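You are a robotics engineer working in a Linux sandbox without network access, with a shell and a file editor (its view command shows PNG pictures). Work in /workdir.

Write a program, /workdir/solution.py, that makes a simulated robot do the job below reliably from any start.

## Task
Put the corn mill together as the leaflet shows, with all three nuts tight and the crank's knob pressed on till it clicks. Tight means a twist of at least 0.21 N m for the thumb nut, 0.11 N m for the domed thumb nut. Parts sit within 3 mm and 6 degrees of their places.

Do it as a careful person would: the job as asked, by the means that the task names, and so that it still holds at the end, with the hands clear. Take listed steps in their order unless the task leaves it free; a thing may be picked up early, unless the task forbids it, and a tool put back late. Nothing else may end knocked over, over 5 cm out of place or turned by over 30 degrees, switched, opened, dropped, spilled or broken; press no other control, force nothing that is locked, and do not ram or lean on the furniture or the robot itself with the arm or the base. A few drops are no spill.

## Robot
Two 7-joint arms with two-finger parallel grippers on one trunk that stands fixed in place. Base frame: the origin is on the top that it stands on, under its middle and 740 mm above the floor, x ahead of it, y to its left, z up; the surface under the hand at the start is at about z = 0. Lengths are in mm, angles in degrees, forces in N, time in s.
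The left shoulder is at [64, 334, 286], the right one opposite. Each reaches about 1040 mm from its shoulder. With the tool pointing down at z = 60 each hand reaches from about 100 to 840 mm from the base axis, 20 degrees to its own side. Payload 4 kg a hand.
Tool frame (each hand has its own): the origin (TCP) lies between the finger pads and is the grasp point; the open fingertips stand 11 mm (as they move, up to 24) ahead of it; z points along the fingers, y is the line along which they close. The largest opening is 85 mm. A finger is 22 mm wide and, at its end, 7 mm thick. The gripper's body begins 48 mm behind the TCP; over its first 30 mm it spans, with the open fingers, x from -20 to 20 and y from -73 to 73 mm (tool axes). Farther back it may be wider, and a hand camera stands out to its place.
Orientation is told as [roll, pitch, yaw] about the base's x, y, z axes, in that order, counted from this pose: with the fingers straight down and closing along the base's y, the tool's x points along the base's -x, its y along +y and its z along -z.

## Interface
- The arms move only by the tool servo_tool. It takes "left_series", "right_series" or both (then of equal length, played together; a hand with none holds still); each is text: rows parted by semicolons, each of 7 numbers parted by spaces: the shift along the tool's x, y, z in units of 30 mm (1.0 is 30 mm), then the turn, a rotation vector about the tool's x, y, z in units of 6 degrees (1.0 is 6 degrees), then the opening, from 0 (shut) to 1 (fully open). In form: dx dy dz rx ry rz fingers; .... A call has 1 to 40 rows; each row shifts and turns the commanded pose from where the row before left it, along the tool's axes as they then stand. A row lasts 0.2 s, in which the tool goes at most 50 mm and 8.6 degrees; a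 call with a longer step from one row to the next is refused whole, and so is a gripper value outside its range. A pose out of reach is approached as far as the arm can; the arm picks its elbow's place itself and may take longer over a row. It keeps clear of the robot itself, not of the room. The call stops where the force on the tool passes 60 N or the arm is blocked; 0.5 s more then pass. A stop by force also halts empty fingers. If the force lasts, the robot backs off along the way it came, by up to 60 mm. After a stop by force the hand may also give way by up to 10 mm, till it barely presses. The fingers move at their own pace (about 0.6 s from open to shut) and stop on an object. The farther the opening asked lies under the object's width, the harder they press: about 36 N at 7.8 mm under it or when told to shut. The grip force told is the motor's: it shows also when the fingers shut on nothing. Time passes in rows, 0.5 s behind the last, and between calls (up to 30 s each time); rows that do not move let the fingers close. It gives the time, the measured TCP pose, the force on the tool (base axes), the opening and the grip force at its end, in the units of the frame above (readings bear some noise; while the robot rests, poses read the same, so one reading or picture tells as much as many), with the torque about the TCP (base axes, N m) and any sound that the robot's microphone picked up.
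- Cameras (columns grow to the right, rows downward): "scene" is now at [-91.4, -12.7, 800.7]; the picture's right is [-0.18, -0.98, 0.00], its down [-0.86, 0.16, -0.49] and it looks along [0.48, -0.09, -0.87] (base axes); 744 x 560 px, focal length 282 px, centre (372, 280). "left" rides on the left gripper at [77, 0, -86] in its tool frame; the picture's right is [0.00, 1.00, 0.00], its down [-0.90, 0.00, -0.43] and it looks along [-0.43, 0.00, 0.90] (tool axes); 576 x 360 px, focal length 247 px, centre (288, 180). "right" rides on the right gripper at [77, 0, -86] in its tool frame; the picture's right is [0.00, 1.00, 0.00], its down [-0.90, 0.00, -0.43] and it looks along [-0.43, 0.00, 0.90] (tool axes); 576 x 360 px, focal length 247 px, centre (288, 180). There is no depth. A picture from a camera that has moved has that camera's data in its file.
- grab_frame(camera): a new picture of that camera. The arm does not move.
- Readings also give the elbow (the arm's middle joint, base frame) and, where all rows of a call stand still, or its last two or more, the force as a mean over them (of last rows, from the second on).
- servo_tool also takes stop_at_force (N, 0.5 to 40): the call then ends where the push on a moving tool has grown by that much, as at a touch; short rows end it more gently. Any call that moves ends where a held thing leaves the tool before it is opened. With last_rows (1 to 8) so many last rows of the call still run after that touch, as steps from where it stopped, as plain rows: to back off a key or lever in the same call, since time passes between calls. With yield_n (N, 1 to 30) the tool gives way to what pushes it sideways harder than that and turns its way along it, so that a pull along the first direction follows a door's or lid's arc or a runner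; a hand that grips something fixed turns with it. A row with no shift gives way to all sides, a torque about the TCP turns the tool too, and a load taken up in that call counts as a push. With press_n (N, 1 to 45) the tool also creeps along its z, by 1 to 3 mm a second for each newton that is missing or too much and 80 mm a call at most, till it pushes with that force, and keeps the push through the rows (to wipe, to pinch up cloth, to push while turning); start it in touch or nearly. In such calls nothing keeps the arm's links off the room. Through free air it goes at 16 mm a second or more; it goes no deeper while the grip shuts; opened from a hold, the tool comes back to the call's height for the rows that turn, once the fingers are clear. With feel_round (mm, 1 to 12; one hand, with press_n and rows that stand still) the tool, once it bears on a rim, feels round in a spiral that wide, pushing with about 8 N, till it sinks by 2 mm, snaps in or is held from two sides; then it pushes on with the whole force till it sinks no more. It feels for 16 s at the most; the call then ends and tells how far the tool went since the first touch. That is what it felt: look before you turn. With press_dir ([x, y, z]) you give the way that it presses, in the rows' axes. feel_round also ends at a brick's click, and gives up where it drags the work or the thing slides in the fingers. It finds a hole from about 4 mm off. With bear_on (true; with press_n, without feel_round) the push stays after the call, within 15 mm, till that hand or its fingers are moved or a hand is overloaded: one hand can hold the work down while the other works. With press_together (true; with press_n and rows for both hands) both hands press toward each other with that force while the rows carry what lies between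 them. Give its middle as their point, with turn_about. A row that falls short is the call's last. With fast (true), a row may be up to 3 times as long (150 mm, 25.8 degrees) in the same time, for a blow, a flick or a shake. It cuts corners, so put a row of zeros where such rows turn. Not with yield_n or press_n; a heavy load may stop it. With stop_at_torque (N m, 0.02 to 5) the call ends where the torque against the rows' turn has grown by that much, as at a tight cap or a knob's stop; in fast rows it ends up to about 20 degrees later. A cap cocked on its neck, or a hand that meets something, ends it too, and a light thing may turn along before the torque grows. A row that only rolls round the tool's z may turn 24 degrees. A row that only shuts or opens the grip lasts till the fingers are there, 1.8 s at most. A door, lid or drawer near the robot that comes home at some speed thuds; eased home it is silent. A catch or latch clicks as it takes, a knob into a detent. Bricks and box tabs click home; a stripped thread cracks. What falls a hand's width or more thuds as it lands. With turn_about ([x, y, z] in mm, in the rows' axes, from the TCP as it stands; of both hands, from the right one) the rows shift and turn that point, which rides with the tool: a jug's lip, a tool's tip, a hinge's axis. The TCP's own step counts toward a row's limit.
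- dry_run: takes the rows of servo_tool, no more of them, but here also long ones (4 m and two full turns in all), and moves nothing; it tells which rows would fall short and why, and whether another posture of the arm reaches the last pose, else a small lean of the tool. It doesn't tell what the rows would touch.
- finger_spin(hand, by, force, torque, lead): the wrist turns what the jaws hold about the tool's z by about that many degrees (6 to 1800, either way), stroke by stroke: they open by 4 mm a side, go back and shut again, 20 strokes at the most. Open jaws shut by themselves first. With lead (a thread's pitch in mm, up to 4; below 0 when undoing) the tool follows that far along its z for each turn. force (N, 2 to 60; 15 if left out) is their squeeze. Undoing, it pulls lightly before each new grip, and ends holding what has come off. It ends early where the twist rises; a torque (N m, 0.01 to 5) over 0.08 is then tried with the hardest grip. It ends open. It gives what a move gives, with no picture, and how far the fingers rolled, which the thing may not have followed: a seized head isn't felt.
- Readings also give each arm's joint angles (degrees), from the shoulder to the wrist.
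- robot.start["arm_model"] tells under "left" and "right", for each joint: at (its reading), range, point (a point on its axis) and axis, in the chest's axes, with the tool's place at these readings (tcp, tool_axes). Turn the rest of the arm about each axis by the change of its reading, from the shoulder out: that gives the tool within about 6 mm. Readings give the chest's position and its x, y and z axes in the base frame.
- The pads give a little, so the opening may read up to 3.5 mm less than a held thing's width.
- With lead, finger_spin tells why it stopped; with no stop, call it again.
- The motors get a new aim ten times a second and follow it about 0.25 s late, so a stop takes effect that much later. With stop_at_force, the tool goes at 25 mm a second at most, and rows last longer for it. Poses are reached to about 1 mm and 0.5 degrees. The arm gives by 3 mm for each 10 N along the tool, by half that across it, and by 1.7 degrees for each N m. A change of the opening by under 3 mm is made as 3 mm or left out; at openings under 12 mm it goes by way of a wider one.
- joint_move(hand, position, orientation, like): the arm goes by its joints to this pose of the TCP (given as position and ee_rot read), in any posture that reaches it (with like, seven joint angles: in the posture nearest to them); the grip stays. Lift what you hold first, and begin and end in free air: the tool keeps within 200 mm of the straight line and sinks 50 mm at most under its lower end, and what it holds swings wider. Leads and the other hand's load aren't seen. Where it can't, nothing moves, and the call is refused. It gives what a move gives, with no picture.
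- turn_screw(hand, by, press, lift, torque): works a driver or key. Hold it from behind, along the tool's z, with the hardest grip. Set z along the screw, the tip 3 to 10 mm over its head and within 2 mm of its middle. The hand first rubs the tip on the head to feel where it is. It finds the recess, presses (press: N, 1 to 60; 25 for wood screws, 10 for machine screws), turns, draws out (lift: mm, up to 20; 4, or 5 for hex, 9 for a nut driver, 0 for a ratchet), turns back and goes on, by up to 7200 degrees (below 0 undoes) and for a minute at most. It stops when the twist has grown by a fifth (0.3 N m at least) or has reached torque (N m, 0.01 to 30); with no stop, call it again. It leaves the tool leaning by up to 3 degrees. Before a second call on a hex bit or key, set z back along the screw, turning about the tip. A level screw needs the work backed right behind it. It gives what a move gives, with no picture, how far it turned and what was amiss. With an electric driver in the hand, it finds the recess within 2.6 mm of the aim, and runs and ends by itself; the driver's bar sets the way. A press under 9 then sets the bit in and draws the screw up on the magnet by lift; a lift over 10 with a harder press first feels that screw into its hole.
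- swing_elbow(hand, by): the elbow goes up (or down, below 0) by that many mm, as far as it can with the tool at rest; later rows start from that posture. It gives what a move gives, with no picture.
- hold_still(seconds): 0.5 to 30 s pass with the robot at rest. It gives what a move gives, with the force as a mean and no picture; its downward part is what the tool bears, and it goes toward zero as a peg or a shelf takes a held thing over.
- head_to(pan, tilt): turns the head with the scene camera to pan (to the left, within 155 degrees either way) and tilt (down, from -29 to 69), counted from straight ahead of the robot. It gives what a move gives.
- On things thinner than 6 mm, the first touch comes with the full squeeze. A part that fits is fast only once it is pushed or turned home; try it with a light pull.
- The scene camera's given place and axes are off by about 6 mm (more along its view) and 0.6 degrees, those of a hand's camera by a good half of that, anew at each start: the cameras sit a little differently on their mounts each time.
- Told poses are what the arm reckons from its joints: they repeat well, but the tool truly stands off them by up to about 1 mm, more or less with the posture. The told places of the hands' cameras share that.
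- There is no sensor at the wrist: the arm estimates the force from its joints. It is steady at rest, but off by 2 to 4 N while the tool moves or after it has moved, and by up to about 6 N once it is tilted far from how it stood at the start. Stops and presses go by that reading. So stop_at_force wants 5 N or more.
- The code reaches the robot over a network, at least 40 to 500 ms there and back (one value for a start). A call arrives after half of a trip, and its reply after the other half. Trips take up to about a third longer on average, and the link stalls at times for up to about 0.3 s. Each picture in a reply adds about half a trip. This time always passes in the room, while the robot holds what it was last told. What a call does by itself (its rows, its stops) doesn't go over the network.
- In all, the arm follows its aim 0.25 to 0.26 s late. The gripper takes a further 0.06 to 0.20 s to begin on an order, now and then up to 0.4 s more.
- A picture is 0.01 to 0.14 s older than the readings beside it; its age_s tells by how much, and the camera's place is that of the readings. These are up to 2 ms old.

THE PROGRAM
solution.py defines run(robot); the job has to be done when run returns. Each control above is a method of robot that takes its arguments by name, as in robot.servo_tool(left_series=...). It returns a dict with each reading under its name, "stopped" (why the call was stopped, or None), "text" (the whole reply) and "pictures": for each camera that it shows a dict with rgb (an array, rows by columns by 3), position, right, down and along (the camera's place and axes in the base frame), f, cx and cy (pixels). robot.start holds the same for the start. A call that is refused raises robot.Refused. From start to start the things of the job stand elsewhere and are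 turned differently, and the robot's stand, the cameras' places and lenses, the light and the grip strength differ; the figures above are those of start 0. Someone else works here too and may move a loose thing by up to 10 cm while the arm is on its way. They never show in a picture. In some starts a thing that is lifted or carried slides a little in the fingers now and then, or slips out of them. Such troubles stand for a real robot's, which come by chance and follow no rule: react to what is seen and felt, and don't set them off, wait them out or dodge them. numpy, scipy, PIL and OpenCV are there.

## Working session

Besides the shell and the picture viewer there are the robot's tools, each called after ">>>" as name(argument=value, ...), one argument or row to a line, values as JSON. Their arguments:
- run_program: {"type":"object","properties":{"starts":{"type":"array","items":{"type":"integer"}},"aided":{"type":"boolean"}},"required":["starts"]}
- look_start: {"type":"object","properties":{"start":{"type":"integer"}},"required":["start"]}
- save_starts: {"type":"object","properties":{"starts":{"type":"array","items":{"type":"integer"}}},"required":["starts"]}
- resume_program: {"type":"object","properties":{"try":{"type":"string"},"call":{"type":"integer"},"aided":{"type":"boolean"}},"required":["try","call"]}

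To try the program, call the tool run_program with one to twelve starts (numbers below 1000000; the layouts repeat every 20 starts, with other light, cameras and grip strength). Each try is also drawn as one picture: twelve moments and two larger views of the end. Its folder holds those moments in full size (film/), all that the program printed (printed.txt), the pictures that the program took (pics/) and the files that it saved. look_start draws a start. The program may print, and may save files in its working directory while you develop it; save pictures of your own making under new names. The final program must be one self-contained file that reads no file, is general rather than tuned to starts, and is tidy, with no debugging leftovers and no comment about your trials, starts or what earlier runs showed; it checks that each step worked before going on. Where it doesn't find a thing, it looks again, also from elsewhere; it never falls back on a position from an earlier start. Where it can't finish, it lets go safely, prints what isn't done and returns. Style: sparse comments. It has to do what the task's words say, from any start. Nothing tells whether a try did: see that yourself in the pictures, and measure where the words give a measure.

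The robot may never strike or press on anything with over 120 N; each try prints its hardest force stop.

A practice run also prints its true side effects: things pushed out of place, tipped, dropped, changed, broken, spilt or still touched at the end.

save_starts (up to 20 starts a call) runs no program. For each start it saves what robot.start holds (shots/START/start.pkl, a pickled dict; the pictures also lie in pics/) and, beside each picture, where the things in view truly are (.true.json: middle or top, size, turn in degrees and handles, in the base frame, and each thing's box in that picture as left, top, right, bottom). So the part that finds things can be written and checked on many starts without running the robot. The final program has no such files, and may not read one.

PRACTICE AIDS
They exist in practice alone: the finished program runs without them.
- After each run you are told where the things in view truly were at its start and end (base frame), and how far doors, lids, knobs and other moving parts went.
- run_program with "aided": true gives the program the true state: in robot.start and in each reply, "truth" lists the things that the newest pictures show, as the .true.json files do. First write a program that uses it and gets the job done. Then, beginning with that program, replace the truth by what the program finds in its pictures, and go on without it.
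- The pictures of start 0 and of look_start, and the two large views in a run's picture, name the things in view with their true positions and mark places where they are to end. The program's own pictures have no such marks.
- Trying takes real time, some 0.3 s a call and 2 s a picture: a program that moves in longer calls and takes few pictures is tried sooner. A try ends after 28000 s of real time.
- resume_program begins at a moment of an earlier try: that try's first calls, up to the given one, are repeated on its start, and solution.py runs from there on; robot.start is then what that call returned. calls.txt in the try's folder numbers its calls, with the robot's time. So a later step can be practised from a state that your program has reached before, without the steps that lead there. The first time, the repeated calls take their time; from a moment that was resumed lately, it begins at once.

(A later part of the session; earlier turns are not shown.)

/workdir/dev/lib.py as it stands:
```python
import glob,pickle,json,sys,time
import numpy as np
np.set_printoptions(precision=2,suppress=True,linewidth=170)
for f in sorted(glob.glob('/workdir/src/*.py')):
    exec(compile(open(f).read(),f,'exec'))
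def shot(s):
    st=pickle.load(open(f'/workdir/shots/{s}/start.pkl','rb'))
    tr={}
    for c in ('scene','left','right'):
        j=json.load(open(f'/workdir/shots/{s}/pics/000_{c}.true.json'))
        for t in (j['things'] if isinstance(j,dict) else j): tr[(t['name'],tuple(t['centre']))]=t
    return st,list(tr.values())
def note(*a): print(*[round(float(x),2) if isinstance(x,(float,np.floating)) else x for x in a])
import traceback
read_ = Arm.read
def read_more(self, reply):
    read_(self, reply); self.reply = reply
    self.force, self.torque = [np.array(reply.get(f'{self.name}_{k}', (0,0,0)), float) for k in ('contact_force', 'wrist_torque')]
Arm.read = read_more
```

```bash
cd /workdir; cat src/e_motion.py
```

```text
# ---------------------------------------------------------------- room and motion

def load_spheres(model, in_hand):
    return np.c_[apply(in_hand, model.hull), np.full(len(model.hull), 1.5)]


def lowest(tool, spheres):
    return (apply(tool, spheres[:, :3])[:, 2] - spheres[:, 3]).min()


def gaps(some, others):
    """The least gap between two sets of spheres (centres by posture, radii), for each posture."""
    (a, ra), (b, rb) = some, others
    return (np.linalg.norm(a[:, :, None] - b[:, None], axis=-1) - ra[:, None] - rb).min((1, 2))


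class Room:
    """The table with its two walls, and everything that stands on it."""
    HALF = np.array([400.0, 600.0])

    def __init__(self):
        self.table, self.inventory, self.arms, self.sounds = None, [], [], ''
        self.errand = None  # the arm that set out last, and where to
        self.floor = 290.0  # the arms travel above this, as things not yet found may be that tall

    @property
    def things(self):
        """The things whose places are known."""
        return [thing for thing in self.inventory if not thing.root.lost]

    @property
    def loose(self):
        return [thing for thing in self.things if thing.base is None and thing.model not in (CASE, HOLDER, LEAFLET)]

    def besides(self, thing):
        return [other for other in self.things if other is not thing]

    def the(self, model):
        return next(thing for thing in self.inventory if thing.model is model)

    def wall_distance(self, points):
        p = apply(inverse(self.table), points)
        return np.minimum(self.HALF[0] - p[..., 0], self.HALF[1] + p[..., 1])

    def edge_distance(self, points):
        return (self.HALF - np.abs(apply(inverse(self.table), points)[..., :2])).min(-1)

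    def fixed_distance(self, points):
        """Distance to the mast and to the arms' pedestals."""
        d = MAST.distance(points)
        for arm in self.arms:
            d = np.minimum(d, PEDESTAL.distance(points - arm.foot))
        return d

    def open_space(self, points, but=None):
        return np.min([self.fixed_distance(points)] + [thing.distance(points) for thing in self.besides(but)], 0)

    def has_space_for(self, thing):
        return (self.edge_distance(thing.centre) > -15 and self.wall_distance(thing.hull).min() > -12
                and self.fixed_distance(thing.hull).min() > -5)

    def look(self, arm=None):
        """A new picture from that arm's camera, or from the head's."""
        name = arm.name if arm else 'scene'
        picture = self.arms[0].robot.grab_frame(camera=name)['pictures'][name]
        return self.view(picture, arm)

    def view(self, picture, arm=None):
        view = View(picture)
        if arm:
            view.tool, view.T = arm.T, arm.T @ arm.camera
        parts = [a.chain.spheres(a.q, hand_spheres(a.gap)) for a in self.arms]
        spheres = np.vstack([np.c_[centres[0], radii + 1.2] for centres, radii in parts]
                            + [beads(a.foot, a.chain.shoulder, 54, 9) for a in self.arms]
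                            + [beads((0, 0, 10), (0, 0, 60), 54, 3), beads((-100, 0, 97), (55, 0, 97), 32, 7),
                               beads((0, 0, 100), (-169, 0, 769), 27, 28)])
        spheres = spheres[np.linalg.norm(spheres[:, :3] - view.eye, axis=1) > spheres[:, 3] + 20]
        view.spheres = spheres[:, :3], spheres[:, 3]
        return view

    def clearance(self, arm, qs, hand, ignore=(), other=True):
        """Free space round the arm at each posture. Walls get a margin, unless the first ignored thing is as near."""
        centres, radii = arm.chain.spheres(qs, hand)
        links = len(radii) - len(hand)
        radii[:links] += 5
        d = SHOULDER.distance(centres - arm.twin.foot)
        for distance in self.wall_distance, self.fixed_distance:
            margins = np.full(len(radii), 11.0)
            if ignore:
                margins[links:] = np.minimum(11, distance(ignore[0].hull).min() - 4 + np.maximum(-hand[:, 2], 0) / 8)
            d = np.minimum(d, distance(centres) - margins)
        d[:, :3] = np.inf
        d[:, 3:links] = np.minimum(d[:, 3:links], centres[:, 3:links, 2])
        for thing in self.things:
            if thing not in ignore and thing is not arm.load:
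                near = np.linalg.norm(centres - thing.centre, axis=-1) < thing.model.radius + radii + 60
                if near.any():
                    d[near] = np.minimum(d[near], thing.distance(centres[near]))
        own_arm = gaps((centres[:, links:], radii[links:]), (centres[:, :5], radii[:5] - 8))
        free = np.minimum((d - radii).min(1), own_arm)
        if other:
            free = np.minimum(free, gaps((centres, radii + 10), arm.twin.body(arm.twin.q)))
        return np.minimum(free, 60.0)


class Arm:
    PARK = np.array([0.0, -22.0, 0.0, 100.0, 0.0, 102.0, 0.0])
    HIGH = (5, 85), (-5, 95), (15, 60), (-22, 100), (-10, 80)

    def __init__(self, robot, name, room):
        self.robot, self.name, self.room = robot, name, room
        self.chain = Chain(robot.start['arm_model'][name], np.array(robot.start['chest position']))
        self.foot = self.chain.shoulder * [1, 1, 0]
        self.load, self.grip, self.opening, self.busy, self.setbacks = None, None, 1.0, False, []
        self.read(robot.start)
        self.aim, self.lens = self.T, View(robot.start['pictures'][name])
        self.camera = inverse(self.T) @ self.lens.T
        room.arms.append(self)

    @property
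    def twin(self):
        return self.room.arms[self is self.room.arms[0]]

    @property
    def roll(self):
        """How far the wrist is turned from the middle of its range, about the tool's z."""
        return self.q[6] * self.chain.signs[6]

    def read(self, reply):
        def get(key):
            return np.array(reply[f'{self.name}_{key}'], float)
        R = Rotation.from_euler('xyz', get('ee_rot'), degrees=True).as_matrix() @ FINGERS_DOWN
        self.T, self.q, self.gap = pose(R, get('position')), get('joint angles'), float(get('finger_gap'))
        self.squeeze = float(get('finger_force'))

    def call(self, tool, **arguments):
        try:
            reply = getattr(self.robot, tool)(**arguments)
        except self.robot.Refused as refusal:
            self.take_in(self.robot.hold_still(seconds=0.5))
            self.aim = self.T
            raise NoWay(f'the {self.name} arm refuses: {refusal}') from refusal
        return self.take_in(reply)

    def take_in(self, reply):
        self.room.sounds += str(reply.get('heard', ''))
        for arm in self.room.arms:
            arm.read(reply)
        told = 'left the tool' in (reply['stopped'] or '')
        for arm in self.room.arms:
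            if arm.load and (arm.gap < arm.grip.width - 3.5 or arm is self and told):
                thing, arm.load, arm.aim = arm.load, None, arm.T
                thing.ride_on(None)
                thing.lost = True
                raise Trouble(f'the {thing.name} slipped out of the fingers')
        return reply

    def reluctance(self, tool):
        """What counts against a tool pose after setbacks thereabouts; too many bar it."""
        cost = sum(2 + 2 * (np.linalg.norm(rotvec(inverse(T) @ tool)) < 20) for T in self.setbacks
                   if np.linalg.norm((T - tool)[:2, 3]) < 60)
        return cost if cost < 16 else np.inf

    def spheres(self):
        hand = hand_spheres(self.gap)
        if self.load is None:
            return hand
        return np.vstack([hand, load_spheres(self.load.model, self.load.own)])

    def body(self, qs, hand=None):
        """The arm's moving parts and its load, as the other arm has to reckon with them."""
        if hand is None:
            hand = hand_spheres(self.gap)[::2] if self.busy else COARSE_HAND
        if self.load:
            hand = np.vstack([hand, [*apply(self.load.own, self.load.model.middle), self.load.model.radius]])
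        centres, radii = self.chain.spheres(qs, hand)
        return centres[:, 1:], radii[1:]

    def rows(self, poses):
        rows, last = [], self.aim
        for T in poses:
            step = inverse(last) @ T
            rows.append(' '.join(f'{v:.5f}' for v in [*step[:3, 3] / 30, *rotvec(step) / 6, self.opening]))
            last = T
        return '; '.join(rows)

    def play(self, poses, **options):
        """Runs the tool through the poses; tells why it stopped, or None."""
        for i in range(0, len(poses), 40):
            chunk = poses[i:i + 40]
            reply = self.call('servo_tool', **{f'{self.name}_series': self.rows(chunk)}, **options)
            self.aim = chunk[-1]
            if reply['stopped'] or 'press_n' in options:
                self.aim = self.T
            if reply['stopped']:
                return reply['stopped']
        return None

    def line(self, *goals, step=40.0, degrees=8.0, **options):
        poses = [self.aim]
        for goal in goals:
            poses += between(poses[-1], goal, step, degrees)
        return self.play(poses[1:], **options)

    def go(self, *goals, **options):
        """As line, where nothing should be in the way."""
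        stopped = self.line(*goals, **options)
        if stopped:
            raise Trouble(f'the {self.name} arm was stopped: {stopped}')

    def press(self, force, poses, **options):
        """Runs through the poses while pushing down."""
        self.play(poses, press_n=force, press_dir=(-self.T[2, :3]).tolist(), **options)

    def fingers(self, gap):
        self.opening = float(np.clip(gap / FULL_GAP, 0, 1))
        return self.play([self.aim])

    def joint_way_is_free(self, a, b, hand, margin):
        n = 2 + int(np.abs(b - a).max() / 3)
        qs = np.linspace(a, b, n)
        centres, radii = self.chain.spheres(qs[[0, -1]], hand)
        floor = min(self.room.floor, (centres[..., 2] - radii)[:, 3:].min() - 3)
        centres, radii = self.chain.spheres(qs, hand)
        if (centres[..., 2] - radii)[:, 3:].min() < floor:
            return False
        free = self.room.clearance(self, qs, hand)
        ramp = np.abs(qs - a).max(1) * 0.7, np.abs(qs - b).max(1) * 0.7
        return bool(np.all(free >= np.minimum(margin, np.minimum(free[0] + ramp[0], free[-1] + ramp[1]) - 1)))

    def joint_way(self, goal, margin=20.0):
        """Postures that lead to the goal without touching anything, or None."""
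        hand = self.spheres()

        def free(a, b):
            return self.joint_way_is_free(a, b, hand, margin)
        if free(self.q, goal):
            return [goal]
        vias = [v for v in self.vias(goal) if v is not None and self.chain.slack(v) > 0]
        vias = [v for v, room in zip(vias, self.room.clearance(self, np.array(vias), hand)) if room > margin]
        outs, ins = [v for v in vias if free(self.q, v)], [v for v in vias if free(v, goal)]

        def cost(way):  # a load is carried low
            heights = self.chain.forward(way[:-1])[0][:, 2, 3] * (self.load is not None)
            length = np.abs(np.diff([self.q, *way], axis=0)).max(1).sum()
            return length + 30 * len(way) + (heights.max() + heights[0]) / 2
        ways = sorted(([a, goal] if a is b else [a, b, goal] for a in outs for b in ins), key=cost)
        return next((w for w in ways if len(w) == 2 or free(w[0], w[1])), None) or self.sampled_way(goal, free, margin)

    def vias(self, goal):
        """Postures a little above the straight way to the goal, and drawn-in ones high over it."""
        ends = self.chain.forward([self.q, goal])[0][:, 2, 3]
        for share in 0, 0.25, 0.5, 0.75, 1:
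            q = self.q + share * (goal - self.q)
            T = self.chain.forward(q)[0]
            for z in ends.mean() + 10, ends.max() + 5, ends.max() + 50:
                yield self.chain.refine(raised(T, z - T[2, 3]), q)
            for (lean, bend), roll in itertools.product(self.HIGH, {self.q[6], goal[6]}) if share % 0.5 == 0 else ():
                yield np.array([q[0], lean, 0, bend, 0, 180 - lean - bend, roll])

    def sampled_way(self, goal, free, margin):
        """Grows a tree of free steps from either end till the two meet."""
        random, hand = np.random.default_rng(0), self.spheres()
        trees = [[[self.q]], [[goal]]]
        spread = np.array([50, 40, 0, 40, 30, 30, 50])
        low, high = np.minimum(self.q, goal) - spread, np.maximum(self.q, goal) + spread
        low[1] = max(low[1], -25)
        for k in range(600):
            target = np.clip(random.uniform(low, high), *(self.chain.limits + [8, -8]).T)
            branch = min(trees[k % 2], key=lambda way: np.abs(way[-1] - target).max())
            q = branch[-1] + (target - branch[-1]) * min(1, 35 / np.abs(target - branch[-1]).max())
            centres, radii = self.chain.spheres(q, hand)
            if (centres[0, :, 2] - radii).min() < 150 or self.chain.forward(q)[0][2, 2] > -0.3:
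                continue
            if self.room.clearance(self, q, hand)[0] < margin or not free(branch[-1], q):
                continue
            trees[k % 2].append(branch + [q])
            other = min(trees[1 - k % 2], key=lambda way: np.abs(way[-1] - q).max())
            if free(q, other[-1]):
                rest, way = (branch + [q] + other[::-1])[::1 - 2 * (k % 2)], [self.q]
                while len(rest) > 1:
                    rest = rest[next(i for i in range(len(rest) - 1, 0, -1) if i == 1 or free(rest[0], rest[i])):]
                    way.append(rest[0])
                return way[1:]
        return None

    def joint_step(self, q, T=None, depth=0):
        T = self.chain.forward(q)[0] if T is None else T
        angles = Rotation.from_matrix(T[:3, :3] @ FINGERS_DOWN).as_euler('xyz', degrees=True)
        try:
            reply = self.call('joint_move', hand=self.name, position=T[:3, 3].tolist(), orientation=angles.tolist(),
                              like=q.tolist())
        except NoWay:
            if depth == 2:
                raise
            self.joint_step((self.q + q) / 2, None, depth + 1)
            return self.joint_step(q, T, depth + 1)
        self.aim = self.T if reply['stopped'] else T
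        return reply['stopped']

    def follow(self, way, T=None):
        for via in way:
            stopped = self.joint_step(via, T if via is way[-1] else None)
            if stopped:
                raise Trouble(f'the {self.name} arm was stopped: {stopped}')
            if np.abs(self.q - via).max() > 25 and via is not way[-1]:
                raise NoWay(f'the {self.name} arm took another posture')

    def back_out(self):
        """From a tight spot, takes the tool a short straight way into the open; tells whether it did."""
        hand = self.spheres()
        here = self.room.clearance(self, self.q, hand)[0]
        best = here + 15, None
        for way in unit(np.array(list(itertools.product((-1, 0, 1), (-1, 0, 1), (0.2, 1))))):
            qs = [self.chain.refine(shift(*way * far) @ self.T, self.q) for far in range(10, 101, 10)]
            if all(q is not None and self.chain.slack(q) > 0 for q in qs):
                free = self.room.clearance(self, np.array(qs), hand)
                if free.min() > min(here, 20) - 1:
                    best = max(best, (free[-1] + way[2], way), key=first)
        if best[1] is not None:
            self.go(shift(*best[1] * 100) @ self.T, step=5, stop_at_force=12)
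        return best[1] is not None

    def park(self, *twin_bodies):
        """Draws the arm in, turned so that it leaves room for the other arm in these postures."""
        goals = [np.r_[swing, self.PARK[1:6], np.clip(self.q[6], -120, 120)] for swing in range(-150, 151, 30)]

        def cost(goal):
            return sum(max(100 - gaps(body, self.body(goal)).min(), 0) for body in twin_bodies) + abs(goal[0]) / 10
        for goal in sorted(goals, key=cost):
            if np.abs(goal - self.q)[:6].max() < 12:
                return
            way = self.joint_way(goal) if self.room.clearance(self, goal, self.spheres())[0] > 25 else None
            if way:
                return self.follow(way)
        if self.back_out():
            self.park(*twin_bodies)

    def travel(self, T, then=()):
        """Takes the tool to T through free air. The other arm leaves room, also for the tool poses that follow."""
        self.room.errand, qs = (self, T), [self.chain.posture(P) for P in (T, *then)]
        if qs[0] is None:
            raise NoWay(f'the {self.name} arm does not reach there')
        twin, ends = self.twin, np.array([q for q in qs if q is not None])
        needed = self.body(np.vstack([np.linspace(self.q, qs[0], 8)[1:], ends]))
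        if not twin.busy and gaps(needed, twin.body(twin.q)).min() < 60:
            twin.park(needed, self.body(ends))
        if gaps(self.body(ends, hand_spheres(self.gap)), twin.body(twin.q)).min() < 5:
            raise NoWay(f'the {twin.name} arm is in the way')
        way = self.joint_way(qs[0]) or self.back_out() and self.joint_way(qs[0])
        if not way:
            raise NoWay(f'the {self.name} arm has no free way')
        self.follow(way, T)
```

```bash
cd /workdir; sed -n 60,215p runs/020_start108/calls.txt | sed 's/servo_tool/sv/; s/joint_move/JM/; s/grab_frame/pic/' | tr '\n' ';'; echo; ls runs/020_start108/pics | grep png | tr '\n' ' '; sed -n 1,60p dev/data.py
```

```text
60 160.6 s sv;61 162.0 s sv;62 164.2 s JM;63 164.5 s pic;64 166.4 s sv;65 168.6 s sv;66 171.4 s sv;67 172.6 s sv;68 174.0 s sv;69 175.5 s sv;70 182.4 s JM;71 185.7 s JM;72 188.7 s JM;73 189.8 s sv;74 190.2 s pic;75 192.6 s sv;76 192.9 s pic;77 194.3 s sv;78 196.3 s sv;79 197.8 s sv;80 199.2 s sv;81 200.6 s sv;82 204.1 s JM;83 204.4 s pic;84 212.0 s sv;85 212.3 s pic;86 213.9 s sv;87 215.9 s sv;88 216.2 s pic;89 217.8 s sv;90 219.3 s sv;91 220.4 s sv;92 221.9 s sv;93 222.9 s sv;94 224.3 s sv;95 225.3 s sv;96 226.8 s sv;97 227.8 s sv;98 229.4 s sv;99 230.4 s sv;100 238.8 s sv;101 239.9 s JM;102 240.2 s pic;103 247.8 s sv;104 248.1 s pic;105 249.8 s sv;106 251.8 s sv;107 252.1 s pic;108 253.7 s sv;109 255.2 s sv;110 256.2 s sv;111 257.8 s sv;112 258.8 s sv;113 260.3 s sv;114 261.3 s sv;115 262.8 s sv;116 263.8 s sv;117 265.4 s sv;118 266.4 s sv;119 274.8 s sv;120 276.4 s JM;121 276.7 s pic;122 284.3 s sv;123 284.6 s pic;124 286.2 s sv;125 288.2 s sv;126 288.5 s pic;127 290.3 s sv;128 291.9 s sv;129 292.9 s sv;130 294.4 s sv;131 295.4 s sv;132 296.9 s sv;133 297.9 s sv;134 299.5 s sv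;135 300.5 s sv;136 301.9 s sv;137 302.9 s sv;138 311.3 s sv;139 312.3 s sv;140 313.5 s JM;141 313.8 s pic;142 321.3 s sv;143 321.6 s pic;144 323.2 s sv;145 325.2 s sv;146 325.5 s pic;147 327.2 s sv;148 328.8 s sv;149 329.8 s sv;150 331.4 s sv;151 332.4 s sv;152 333.9 s sv;153 334.9 s sv;154 336.4 s sv;155 337.4 s sv;156 338.9 s sv;157 339.9 s sv;158 348.3 s sv;159 349.4 s JM;160 349.7 s pic;161 357.3 s sv;162 357.6 s pic;163 359.3 s sv;164 361.3 s sv;165 361.6 s pic;166 363.2 s sv;167 364.8 s sv;168 365.8 s sv;169 367.3 s sv;170 368.3 s sv;171 369.7 s sv;172 370.7 s sv;173 372.2 s sv;174 373.2 s sv;175 374.8 s sv;176 375.8 s sv;177 384.2 s sv;178 385.4 s JM;179 385.7 s pic;180 393.3 s sv;181 393.6 s pic;182 395.3 s sv;183 397.3 s sv;184 397.6 s pic;185 399.3 s sv;186 401.0 s sv;187 402.0 s sv;188 403.5 s sv;189 404.7 s sv;190 406.2 s sv;191 407.2 s sv;192 408.7 s sv;193 409.7 s sv;194 411.1 s sv;195 412.1 s sv;196 420.5 s sv;197 421.7 s JM;198 422.0 s pic;199 429.6 s sv;200 429.9 s pic;201 431.5 s sv;202 433.5 s sv;203 433.8 s pic;204 435.6 s sv;205 437.2 s sv;206 438.2 s sv;207 439.7 s sv;208 440.7 s sv;209 442.1 s sv;210 443.1 s sv;211 444.6 s sv;212 445.6 s sv;213 447.2 s sv;214 448.3 s sv;215 456.7 s sv;
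000_left.png 000_right.png 000_scene.png 003_scene.png 004_left.png 006_left.png 007_right.png 010_right.png 011_scene.png 014_left.png 016_right.png 021_right.png 023_right.png 026_left.png 029_right.png 031_right.png 034_right.png 037_right.png 040_right.png 044_right.png 046_right.png 058_right.png 070_left.png 072_left.png 080_left.png 093_right.png 096_right.png 104_right.png 106_right.png 110_right.png 126_right.png 128_right.png 131_right.png 147_right.png 149_right.png 152_right.png 169_right.png 171_right.png 174_right.png 190_right.png 192_right.png 195_right.png 210_right.png 213_right.png 216_right.png 231_right.png 233_right.png 236_right.png exec(open('/workdir/dev/lib.py').read())
NAMES={'corn mill case':'CASE','meal drawer':'DRAWER','ring burr':'RING_BURR','spindle':'SPINDLE','cone burr':'CONE_BURR','hopper':'HOPPER','sleeve':'SLEEVE','bridge':'BRIDGE','brass bush':'BUSH','thumb nut':'THUMB_NUT','setting ring':'SETTING_RING','crank':'CRANK','domed thumb nut':'DOMED_NUT','crank knob':'KNOB','leaflet':'LEAFLET'}
def true_pose(t):
    n=t['name']; c=np.array(t['centre'],float)
    T=shift(c[0],c[1],0)@turn(Z,t['yaw'])
    if n=='spindle': T=raised(T,8)
    if n=='crank': T=T@shift(-40)
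    if n=='crank knob': T=shift(*c)@turn(Z,t['yaw'])@turn(Y,-t['tilt'])@shift(z=-22.5)
    return T
class Fake: pass
NOM=shift(77,0,-86)@turn(Y,-25.5)@turn(Z,90)
def load_run(name):
    d=pickle.load(open(f'/workdir/runs/{name}/log.pkl','rb'))
    r=Fake(); r.start=d['start']; room=Room(d['table']); arms=[Arm(r,n,room) for n in ('left','right')]
    views=[]; truth={}
    for e in [dict(truth=d['start'].get('truth'))]+d['log']:
        for t in e['truth'] or []:
            if t['name'] in NAMES: truth.setdefault((t['name'],round(t['centre'][0]),round(t['centre'][1])),t)
    for e in d['log']:
        for i,a in enumerate(arms):
            a.q=e['q'][i]; a.gap=e['gap'][i] if isinstance(e.get('gap'),list) else 85.3
        arm={'left':arms[0],'right':arms[1]}.get(e['hand'])
        if arm: arm.T=e['T']; arm.camera=NOM
        v=room.view(e['pic'],arm); v.told=v.T; v.tag=e.get('tag',''); v.tool=e['T']; v.hand=e['hand']; views.append(v)
    things=[]
    for t in truth.values():
        if any(o.t['name']==t['name'] and np.linalg.norm(np.array(o.t['centre'])-t['centre'])<10 for o in things): continue
        th=Thing(globals()[NAMES[t['name']]],true_pose(t)); th.t=t; things.append(th)
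        if t['name']=='spindle':
            h=Thing(HOLDER,raised(th.T,-8)); h.t=dict(t,name='holder'); things.append(h)
    return room,views,things
def overlay(view,outlines,box=None,size=480,gamma=.75):
    px=np.vstack([o.pixels() for o in outlines]) if outlines else np.array([[0,0],view.size])
    lo,hi=(px.min(0)-8,px.max(0)+8) if box is None else map(np.array,box)
    c=(lo+hi)/2; k=size/(hi-lo).max(); sg=-1 if view.T[2,1]>0 else 1
    M=np.array([[sg*k,0,size/2-sg*k*c[0]],[0,sg*k,size/2-sg*k*c[1]]])
    im=cv2.warpAffine((255*(view.rgb/255)**gamma).astype('u1'),M,(size,size),flags=cv2.INTER_CUBIC)
    for o in outlines:
        for p in o.pixels()@M[:,:2].T+M[:,2]: cv2.circle(im,tuple(np.rint(p*16).astype(int)),16,(0,255,255),-1,cv2.LINE_AA,4)
    return im
def label(im,t): cv2.putText(im,t,(3,14),0,.45,(255,255,0)); return im
sys.path.insert(0,'/workdir/dev'); from grid import tile
def seek_o(o,R=8,step=1.):
    g=np.array([(x,y,0) for x in np.arange(-R,R+.1,step) for y in np.arange(-R,R+.1,step)])
    s=o.rough_scores(o.thing.T,g); o.thing.T=shift(*g[s.argmax()])@o.thing.T
def load_cal(run):
    room,views,things=load_run(run)
    for a in room.arms:
        vs=[v for v in views if v.arm is a]
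        if vs: calibrate(a,vs[:2])
        for v in vs: v.T=v.tool@a.camera
    return room,views,things
```

View /workdir/runs/020_start108/film.png

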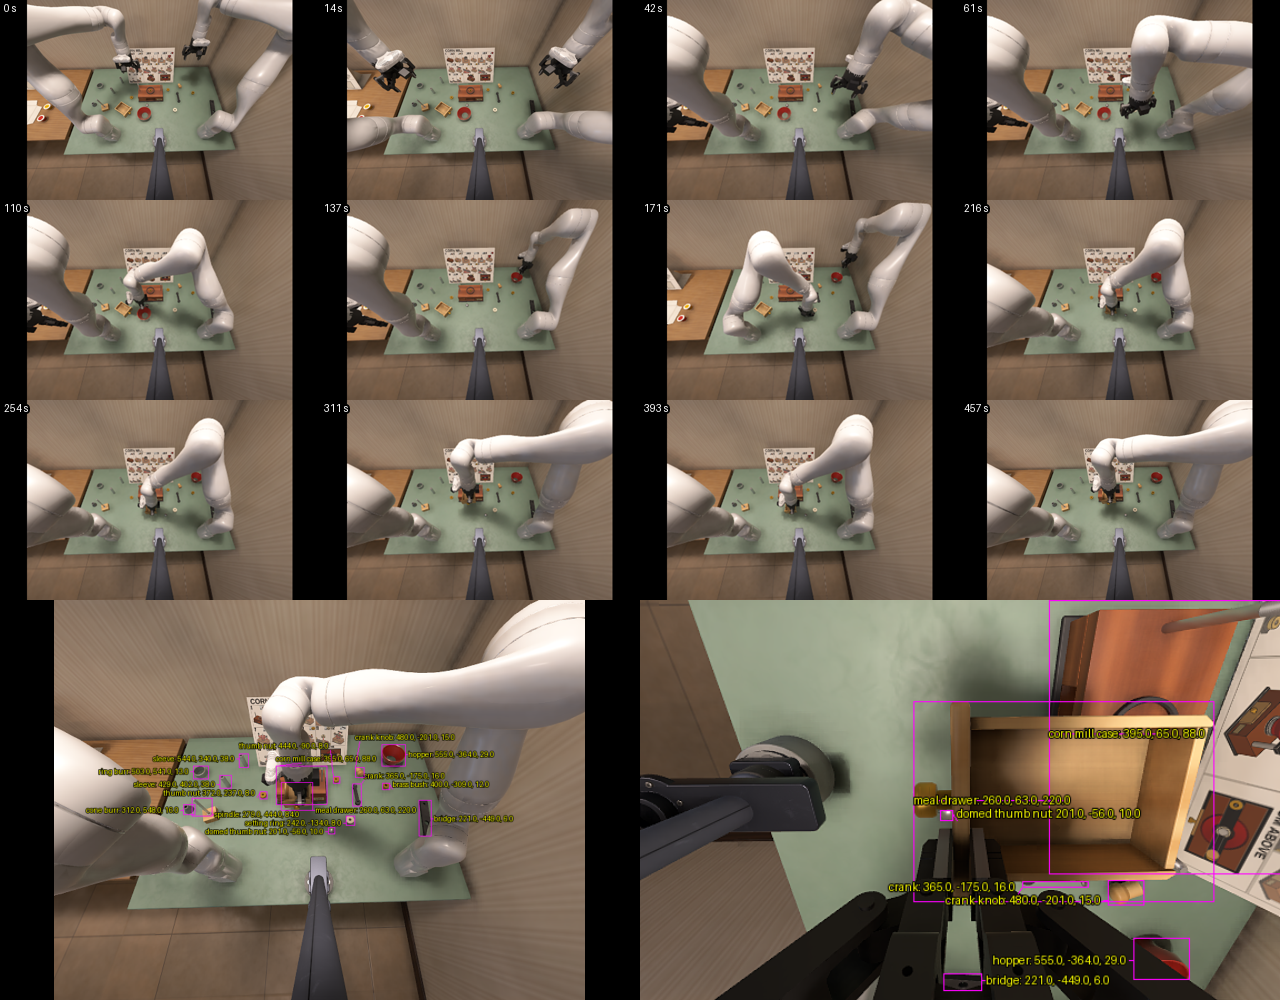

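```bash
cd /workdir; cat src/g_fit.py src/i_plan.py
```

```text
class Outline:
    """Those edges of a thing that a view should show."""

    def __init__(self, view, thing, others=(), spacing=2.5, edges=None):
        self.view, self.thing, self.edges, self.share = view, thing, edges, 1.0
        if edges is None:
            eye = apply(inverse(thing.T), view.eye)
            edges = thing.model.edges(eye, spacing * np.linalg.norm(eye - thing.model.middle) / view.f)
            edges = edges[~thing.model.hides(edges[:, :3], eye)]
            self.edges = edges[view.shows(apply(thing.T, edges[:, :3]), [o for o in others if o is not thing])]
            self.share = len(self.edges) / max(len(edges), 1)

    def pixels(self, T=None):
        T = self.thing.T if T is None else T
        return self.view.project(self.edges[:, :3] @ np.swapaxes(T[..., :3, :3], -1, -2) + T[..., None, :3, 3])

    def normals(self, T=None):
        T = self.thing.T if T is None else T
        along = self.view.project(apply(T, self.edges[:, :3] + 0.1 * self.edges[:, 3:])) - self.pixels(T)
        return unit(along[:, ::-1] * [1, -1])

    def match(self, reach):
        """For each point the picture's nearest clear edge: its pixel, the normal, and how sure it is."""
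        pixels, normals, (width, height) = self.pixels(), self.normals(), self.view.size
        offsets = np.arange(-round(4 * reach) - 6, round(4 * reach) + 7) / 2
        probes = np.clip(pixels[:, None] + offsets[:, None] * normals[:, None], 1, [width - 2, height - 2])
        probes[..., 1] += self.view.direction(normals)[:, None] * height
        stacked = self.view.contrast.reshape(-1, width)
        c = cv2.remap(stacked, probes.astype(np.float32), None, cv2.INTER_CUBIC) / View.SCALE
        before, here, after = c[:, 5:-7], c[:, 6:-6], c[:, 7:-5]
        sure = sureness(here - np.minimum(c[:, :-12], c[:, 12:])) * ((here > before) & (here >= after))
        peaks = offsets[6:-6] + 0.25 * (after - before) / np.maximum(2 * here - before - after, 1e-6)
        nearness = np.exp(-0.5 * (offsets[6:-6] / reach) ** 2)
        best = np.arange(len(c)), np.argmax(sure * np.abs(here) ** 0.25 * nearness, 1)
        return pixels + np.clip(peaks[best], -2 * reach, 2 * reach)[:, None] * normals, normals, sure[best]

    def score(self):
        """The share of the edges that the picture bears out."""
        if len(self.edges) < 8:
            return 0.0
        targets, _, sure = self.match(1.0)
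        return float(np.mean(sure * np.exp(-np.sum((targets - self.pixels()) ** 2, 1) / (2 * 0.7 ** 2))))

    def rough_scores(self, T, shifts):
        """Scores of the pose T under many small shifts."""
        poses = np.tile(T, (len(shifts), 1, 1))
        poses[:, :3, 3] += shifts
        u, v = np.clip(np.rint(self.pixels(poses)).astype(int), 0, self.view.size - 1).transpose(2, 0, 1)
        return self.view.ridges[self.view.direction(self.normals(T)), v, u].mean(1) / 255


def adjust(outlines, place, spread, reaches=(2.5, 1.5, 1.0, 0.7)):
    """Finds the numbers, of the given spread about 0, with which place() lays the outlines on the pictures."""
    outlines, spread = [o for o in outlines if len(o.edges)], np.asarray(spread, float)
    x = np.zeros(len(spread))
    for reach in reaches if outlines else ():
        place(x)
        targets, normals, sure = map(np.concatenate, zip(*[o.match(reach) for o in outlines]))

        def misses(values):
            place(values)
            return np.sum((np.vstack([o.pixels() for o in outlines]) - targets) * normals, 1)
        miss = misses(x)
        J = np.stack([(misses(x + step) - miss) * 100 for step in np.eye(len(x)) / 100], 1)
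        step = np.zeros(len(x))
        for _ in range(4):
            weighted = J.T * sure / (1 + ((miss + J @ step) / (0.6 * reach)) ** 2)
            step = -np.linalg.solve(weighted @ J + np.diag(spread ** -2.0), weighted @ miss + x / spread ** 2)
        x += step
    place(x)
    return x


def twist(values):
    """A shift and a turn from six numbers."""
    return shift(*values[:3]) @ turn(values[3:], 1)


def pad_edges():
    """The edges of the wide open finger pads that their camera sees, in the tool frame."""
    far, near, face, seam, back, root, tip = -9.9, 9.6, 42.25, 45.05, 50.35, -24.9, 9.9
    lines = np.array([[(far, face, root), (far, face, tip)], [(far, face, tip), (near, face, tip)],
                      [(near, face, tip), (near, back, tip)], [(near, seam, root), (near, seam, tip)],
                      [(near, back, root), (near, back, tip)], [(near, seam, root), (near, back, root)]])
    return np.vstack([segment(0.85 * a + 0.15 * b, 0.15 * a + 0.85 * b, 1.0)
                      for side in (-1, 1) for a, b in lines * [1, side, 1]])


def calibrate(arm, views):
    """Finds how the camera sits on the hand from its own open fingers."""
    outlines = [Outline(view, Thing(MAST, view.tool), edges=pad_edges()) for view in views]
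    told, across = arm.camera, np.arange(-10, 10.1, 0.5)
    shifts = np.array(list(itertools.product(across, across, range(-18, 19, 2))))

    def place(values):
        arm.camera = told @ twist(values + rough)
        for view in views:
            view.T = view.tool @ arm.camera
    rough = np.zeros(6)
    place(rough)
    rough[:3] = shifts[np.argmax(sum(o.rough_scores(o.thing.T, -shifts @ o.view.T[:3, :3].T) for o in outlines))]
    adjust(outlines, place, [3, 3, 5, 0.2, 0.2, 0.3], (2, 1.5, 1, 1, 0.7))
    note('calibrated', np.mean([o.score() for o in outlines]))


# ---------------------------------------------------------------- choosing grips

def pitched(*angles):
    return [(0, angle) for angle in angles]


# How each part can come to rest, as roll and pitch; the handiest way first.
RESTS = {DRAWER: [(0, 0), (-90, 0), (-3.1, 90), (-3.1, -90), (-4, 180)], RING_BURR: pitched(0, 90, 180),
         SPINDLE: pitched(92.1), CONE_BURR: pitched(0, 106.2, 180), HOPPER: pitched(0, 63, 180), SLEEVE: pitched(0, 90),
         BUSH: pitched(0, 90, 69.4, 180), THUMB_NUT: pitched(0, 90, 180), SETTING_RING: pitched(0, 90),
         CRANK: [(0, 0), (90, 0), (-90, 0), (0, 193)], DOMED_NUT: pitched(0, 90, 145, 180), KNOB: pitched(0, 83, 180),
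         CASE: pitched(0), HOLDER: pitched(0), BRIDGE: [(0, 0), (90, 0)]}
HOVER = 95.0


class Grip:
    """A way to hold a part, given by the pose of the fingertips' middle in the part's frame."""

    def __init__(self, tip, width, tilt, cost=0.0):
        self.T = tip @ shift(z=-fingertip(width))
        self.width, self.wide, self.tilt, self.cost = width, min(width + 16, FULL_GAP), tilt, cost
        self.hand = np.vstack([hand_spheres(self.wide), hand_spheres(width)[:24]])


def grips(at, width, tilts=(0, 15, 30, 45), yaws=(0,), past=22.0, cost=0.0, best=0.0, frame=np.eye(4)):
    """Grips whose pads cover the upright through `at`, end at its height, and reach at most `past` beyond it."""
    found = []
    for yaw, tilt in itertools.product(yaws, tilts):
        cos, sin = abs(math.cos(math.radians(tilt))), math.sin(math.radians(tilt))
        ahead, up = 11 * cos - max(11 * (cos ** 2 - sin ** 2), 22 * cos - past), math.copysign(11 * sin, 90 - tilt)
        for side in (1, -1) if tilt % 180 else (1,):
            tip = frame @ shift(*at) @ turn(Z, yaw) @ tool_pose((side * ahead, 0, up), 0, side * tilt)
            found.append(Grip(tip, width, side * tilt, cost + abs(tilt - best) / 3))
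    return found


def lying_grips(low, width, past):
    """Grips on a round part that lies on its side, slanting so that it can be stood up."""
    return grips((0, 0, low), width, (40, 50, 60), past=past, cost=3)


def righting_grips(low, high, width, past):
    """Grips that move a round part as it lies, or take it from underneath."""
    return (grips((0, 0, low), width, (90,), past=past)
            + grips((0, 0, high), width, (110, 122, 135, 160, 180), past=past))


def end_grips(length, past):
    """Grips on the two ends of a round part that has rolled up against something."""
    return grips((0, 0, -past), length, (0,), cost=25, frame=shift(z=length / 2) @ turn(X, 90))


def stabbing(at, depth, yaw, tilt, most=np.inf):
    """The pose of fingertips that point through `at` and end this depth under it."""
    bite = (depth - 11 * abs(math.sin(math.radians(tilt)))) / math.cos(math.radians(tilt))
    return tool_pose(at, yaw, tilt) @ shift(z=min(bite, most))


# Grips that put a part on the mill, and those that only move it about on the table.
GRIPS = {
    DRAWER: [grip for x in (-20, 20) for grip in grips((x, -42.5, 30), 7.8, (0, 20, 40), (0, 180))]
            + [grip for x in (-37.6, 37.6) for grip in grips((x, -22, 21), 5, (0, 20), (90, 270), cost=8)],
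    RING_BURR: grips((0, 0, 9.5), 55.6) + lying_grips(9.5, 55.6, 22),
    SPINDLE: grips((0, 0, 94), 9.8, (0, 30, 60)) + grips((0, 0, 88), 9.8, (45, 55, 65), past=5.2, cost=3),
    CONE_BURR: grips((0, 0, 19), 21.4) + grips((0, 0, 19), 21.4, (50, 60, 70), past=8, cost=3),
    HOPPER: grips((0, 51.3, 43.5), 4.8) + grips((0, -51.3, 43.5), 4.8),
    SLEEVE: grips((0, 0, 48), 19.8) + lying_grips(46, 19.8, 8.4),
    BRIDGE: grips((0, 0, 2), 32) + [grip for x in (-58, 58) for grip in grips((x, 0, 2), 32, cost=15)],
    BUSH: grips((0, 0, 13.5), 26.8) + lying_grips(13.5, 26.8, 11.5),
    THUMB_NUT: grips((0, 0, 3), 29.4) + lying_grips(2, 29.4, 12.5),
    SETTING_RING: grips((0, 0, 2), 33.3) + lying_grips(2, 33.3, 14.5),
    CRANK: grips((36, 0, 2), 13.8, (0, 15, 30), (0, 180)),
    DOMED_NUT: grips((0, 0, 2), 24.7, (0,)) + grips((0, 0, 1.6), 24.7, (15, 30)) + lying_grips(1.6, 24.7, 10.5),
    KNOB: grips((0, 0, 22), 31.8, (0,)) + grips((0, 0, 21), 31.8, (25, 35, 45, 55, 65), past=13, cost=8, best=42),
}
SPARE_GRIPS = {
    DRAWER: grips((0, 63, 19), 5, (0,), (0, 180), cost=8)
            + [grip for x in (-37.6, 37.6) for grip in grips((x, 15, 21), 5, (0, 40, 52), (90, 270), cost=8)]
            + [grip for x in (-20, 20) for grip in grips((x, -42.5, 30), 7.8, (52,), (0, 180))]
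            + grips((0, 0, 51), 17.4, (0, 40, 52), (0, 90, 180, 270), cost=20, frame=shift(z=23.5) @ turn(X, 90)),
    RING_BURR: righting_grips(2, 17, 55.6, 12) + end_grips(25.8, -10),
    SPINDLE: grips((0, 0, 65), 9.8, (90,), past=5.7),
    CONE_BURR: grips((0, 0, 19.5), 21.4, (90, 105), past=7) + grips((0, 0, 12), 37.4, (125, 140, 160, 180)),
    HOPPER: grips((0, 0, 12), 66, (110, 122, 135)),
    SLEEVE: grips((0, 0, 30), 19.8, (90,), past=8.4) + end_grips(76, 2),
    BRIDGE: [grip for x in (-75, 75) for grip in grips((x, 0, 2), 32, (0, 30), cost=20)],
    BUSH: righting_grips(7, 22.2, 26.8, 11.5) + end_grips(23.6, 2),
    THUMB_NUT: righting_grips(-2, 13.3, 29.4, 12.5) + end_grips(14.8, 5),
    SETTING_RING: grips((0, 0, -3), 33.3, (90,), past=12) + end_grips(15.6, 6),
    CRANK: grips((PIN_X, 0, 12.5), 7.8, (40, 50, 60), (90, 270), past=8, cost=8)
           + [grip for roll in (-90, 90)
              for grip in grips((0, 0, -6), 11.8, (0, 30), (0, 180), frame=shift(36, 0, 6) @ turn(X, roll))],
    DOMED_NUT: righting_grips(-5, 15, 24.7, 10.5) + end_grips(19, 4),
    KNOB: righting_grips(22, 43.3, 31.8, 12) + end_grips(44.8, 3),
}
FORKS = [Grip(stabbing((PIN_X, 0, 6), 14, by + 180 * (tilt > 0), tilt, 9), 22, tilt, abs(by) / 8)
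         for by in (0, 15, -15, 30, -30, 45, -45) for tilt in (45, 60, 72, -60, -72)]


class Plan:
    """An arm, a grip, and the tool's pose in the part's frame."""

    def __init__(self, cost, arm, grip, hold):
        self.cost, self.arm, self.grip, self.hold = cost, arm, grip, hold


def strain(arm, tool, top, hand, ignore, least=1.5):
    """How awkward it is to come straight down to this tool pose from that height: inf if it cannot be done."""
    corner = 2.6 * abs(tool[2, 0] * tool[2, 2])  # by which a slanting pad stands out of its spheres
    if lowest(tool, hand) < max(corner, 0.3):
        return np.inf
    ends = [arm.chain.posture(raised(tool, h)) for h in (0, top)]
    if ends[0] is None or ends[1] is None or np.abs(ends[0] - ends[1]).max() > 60:
        return np.inf
    qs = [arm.chain.refine(raised(tool, h), ends[0] + (ends[1] - ends[0]) * h / top)
          for h in (0, 8, *np.arange(20, top, 22), top)]
    if any(q is None for q in qs):
        return np.inf
    qs = np.array(qs)
    free, slack = arm.room.clearance(arm, qs, hand, ignore, other=False).min(), arm.chain.slack(qs)
    if free < least or slack < 3:
        return np.inf
    crowding = max(280 - np.linalg.norm((tool[:3, 3] - arm.twin.foot)[:2]), 0) / 8
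    return (max(15 - free, 0) + 60 / slack + max(np.abs(qs[:, 6]).max() - 70, 0) / 10 + max(45 - qs[:, 3].min(), 0) / 3
            + crowding + arm.reluctance(tool))


def best_spin(arm, thing, T, hold, hand, top, ignore=(), least=1.5):
    """Of the turns about its axis that the thing allows at T, the one that strains the arm least: (strain, turn)."""
    def cost(spin):
        tool = T @ spin @ hold
        sideways, slant = abs(tool[2, 1]), angle_between(tool[:3, 2], -Z)
        if sideways > 0.3 or slant > 71:
            return np.inf
        return strain(arm, tool, top, hand, [thing, *ignore], least) + 40 * sideways + max(slant - 55, 0)
    spins = [turn(Z, angle) for angle in range(0, 360, thing.model.period or 15)]
    return min(((cost(spin), spin) for spin in spins), key=first)


def ways_to_take(thing, arms, choice, ignore=()):
    """Plans to pick the thing up, those with the plainest grips first."""
    for grip, arm in itertools.product(sorted(choice, key=lambda grip: grip.cost), arms):
        cost, spin = best_spin(arm, thing, thing.T, grip.T, grip.hand, HOVER, ignore, 2.5)
        if cost < np.inf:
            yield Plan(grip.cost + cost, arm, grip, spin @ grip.T)


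def plan_move(takes, thing, goal, top, ignore=()):
    """The best of these plans for lowering the thing onto the goal from that height, or None."""
    best = np.inf, None
    for plan in takes:
        if best[0] < plan.grip.cost + 4:
            break
        cost = plan.cost + best_spin(plan.arm, thing, goal, plan.grip.T, plan.grip.hand, top, ignore)[0]
        best = min(best, (cost, plan), key=first)
    return best[1]


def restings(model, place, rest):
    """The poses, one for each way of facing, in which a part can rest so at this place."""
    yaws = range(0, 360, 45) if model.period or rest[1] % 180 else (0,)
    return [shift(*place[:2]) @ turn(Z, yaw) @ top_view(model, rest)[0] for yaw in yaws]


def rests_up_to(thing):
    """The rests that are handier than the one that the thing is in, and that one."""
    rests, axes = RESTS[thing.model], [0, 1, 2] if thing.model.period == 360 else [2]
    misses = [np.linalg.norm((top_view(thing.model, rest)[0] - thing.T)[2, axes]) for rest in rests]
    return rests[:1 + np.argmin(misses)]


def upright_grips(model):
    return [grip for grip in GRIPS[model] if grip.tilt == 0]


def plan_from_above(thing, arms):
    plan = min(ways_to_take(thing, arms, upright_grips(thing.model)), key=lambda plan: plan.cost, default=None)
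    if plan is None:
        raise NoPlan(f'the {thing.name} is out of reach')
    return plan


def plan_drag(thing, arms):
    """An arm, its pose with a fingertip on the thing, and a shift that draws that into the open or tips it upright."""
    room, hull, hand = arms[0].room, thing.hull, hand_spheres(0)
    below = hull[np.linalg.norm((hull - hull.mean(0))[:, :2], axis=1) < 10]

    def space(points):
        return min(room.edge_distance(points).min(), room.open_space(points, thing).min(), 80)

    def worth(way):
        rolling = 0 if thing.T[2, 2] > 0.9 else abs(way @ thing.T[:3, 1]) - 2 * way @ thing.T[:3, 2]
        return space(hull + way) - space(hull) + rolling
    ways = [way for way in circle(70, 0, 28)[:, :3] if len(below) and worth(way) > 15
            and all(space(hull + share * way) > min(space(hull), 5) - 0.5 for share in (0.2, 0.5, 1))]
    for way in sorted(ways, key=worth, reverse=True)[:4]:
        top = [*hull.mean(0)[:2], below[:, 2].max()]
        tools = [tool_pose(top, yaw, tilt) @ shift(-11 * np.sign(tilt), 0, -fingertip(0))
                 for yaw in range(0, 360, 45) for tilt in (20, -20, 40, -40)]
        options = [(sum(strain(arm, T, HOVER, hand, [thing]) for T in (tool, shift(*way) @ tool)), arm, tool)
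                   for arm in arms for tool in tools]
        cost, arm, tool = min(options, key=first)
        if cost < np.inf:
            return arm, tool, way
    raise NoPlan(f'no grip suits the {thing.name}')


def elbow_room(arm, seat):
    """How far the arm stays from the walls as it turns a nut on that seat, and its elbow swings to either side."""
    postures = [(tool, arm.chain.posture(tool)) for tool in (seat @ tool_pose(25 * Z, yaw) for yaw in (0, 120, 240))]
    swung = [arm.chain.refine(tool, q + [0, 0, by, 0, 0, 0, 0])
             for tool, q in postures if q is not None for by in (-50, 50)]
    bodies = [arm.chain.spheres(q, COARSE_HAND) for q in swung if q is not None]
    return min(((arm.room.wall_distance(centres) - radii).min() for centres, radii in bodies), default=-np.inf)


def hanging(yaw, sag):
    """The crank's pose on the case; its end sags by the play that it has on the spindle."""
    return shift(z=190) @ turn(Z, yaw) @ shift(12) @ turn(Y, sag) @ shift(-12)


def plan_fork(arms, crank, level):
    """How one hand forks the end of the crank, lying level at that pose, and leaves the other room to turn the nut."""
    hand, best = hand_spheres(40), Plan(np.inf, None, None, None)
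    nut_hold = raised(level, 13) @ upright_grips(DOMED_NUT)[0].T
    for arm in arms:
        turning = [arm.twin.chain.posture(raised(nut_hold @ turn(Z, yaw), h))
                   for yaw in range(0, 360, 45) for h in (0, 70)]
        turning = np.array([q for q in turning if q is not None])
        cramped = max(30 - elbow_room(arm.twin, raised(level, 13)), 0)
        for grip in FORKS if len(turning) > 8 else ():
            cost = grip.cost + cramped + strain(arm, level @ grip.T, 60, hand, [crank])
            if cost < best.cost:
                forking = arm.chain.posture(level @ grip.T)
                gap = gaps(arm.twin.body(turning, hand[::2]), arm.body(forking, hand[::2])).min()
                cost += max(70 - gap, 0) / 2
                if gap > 25 and cost < best.cost:
                    best = Plan(cost, arm, grip, grip.T)
    return best
```

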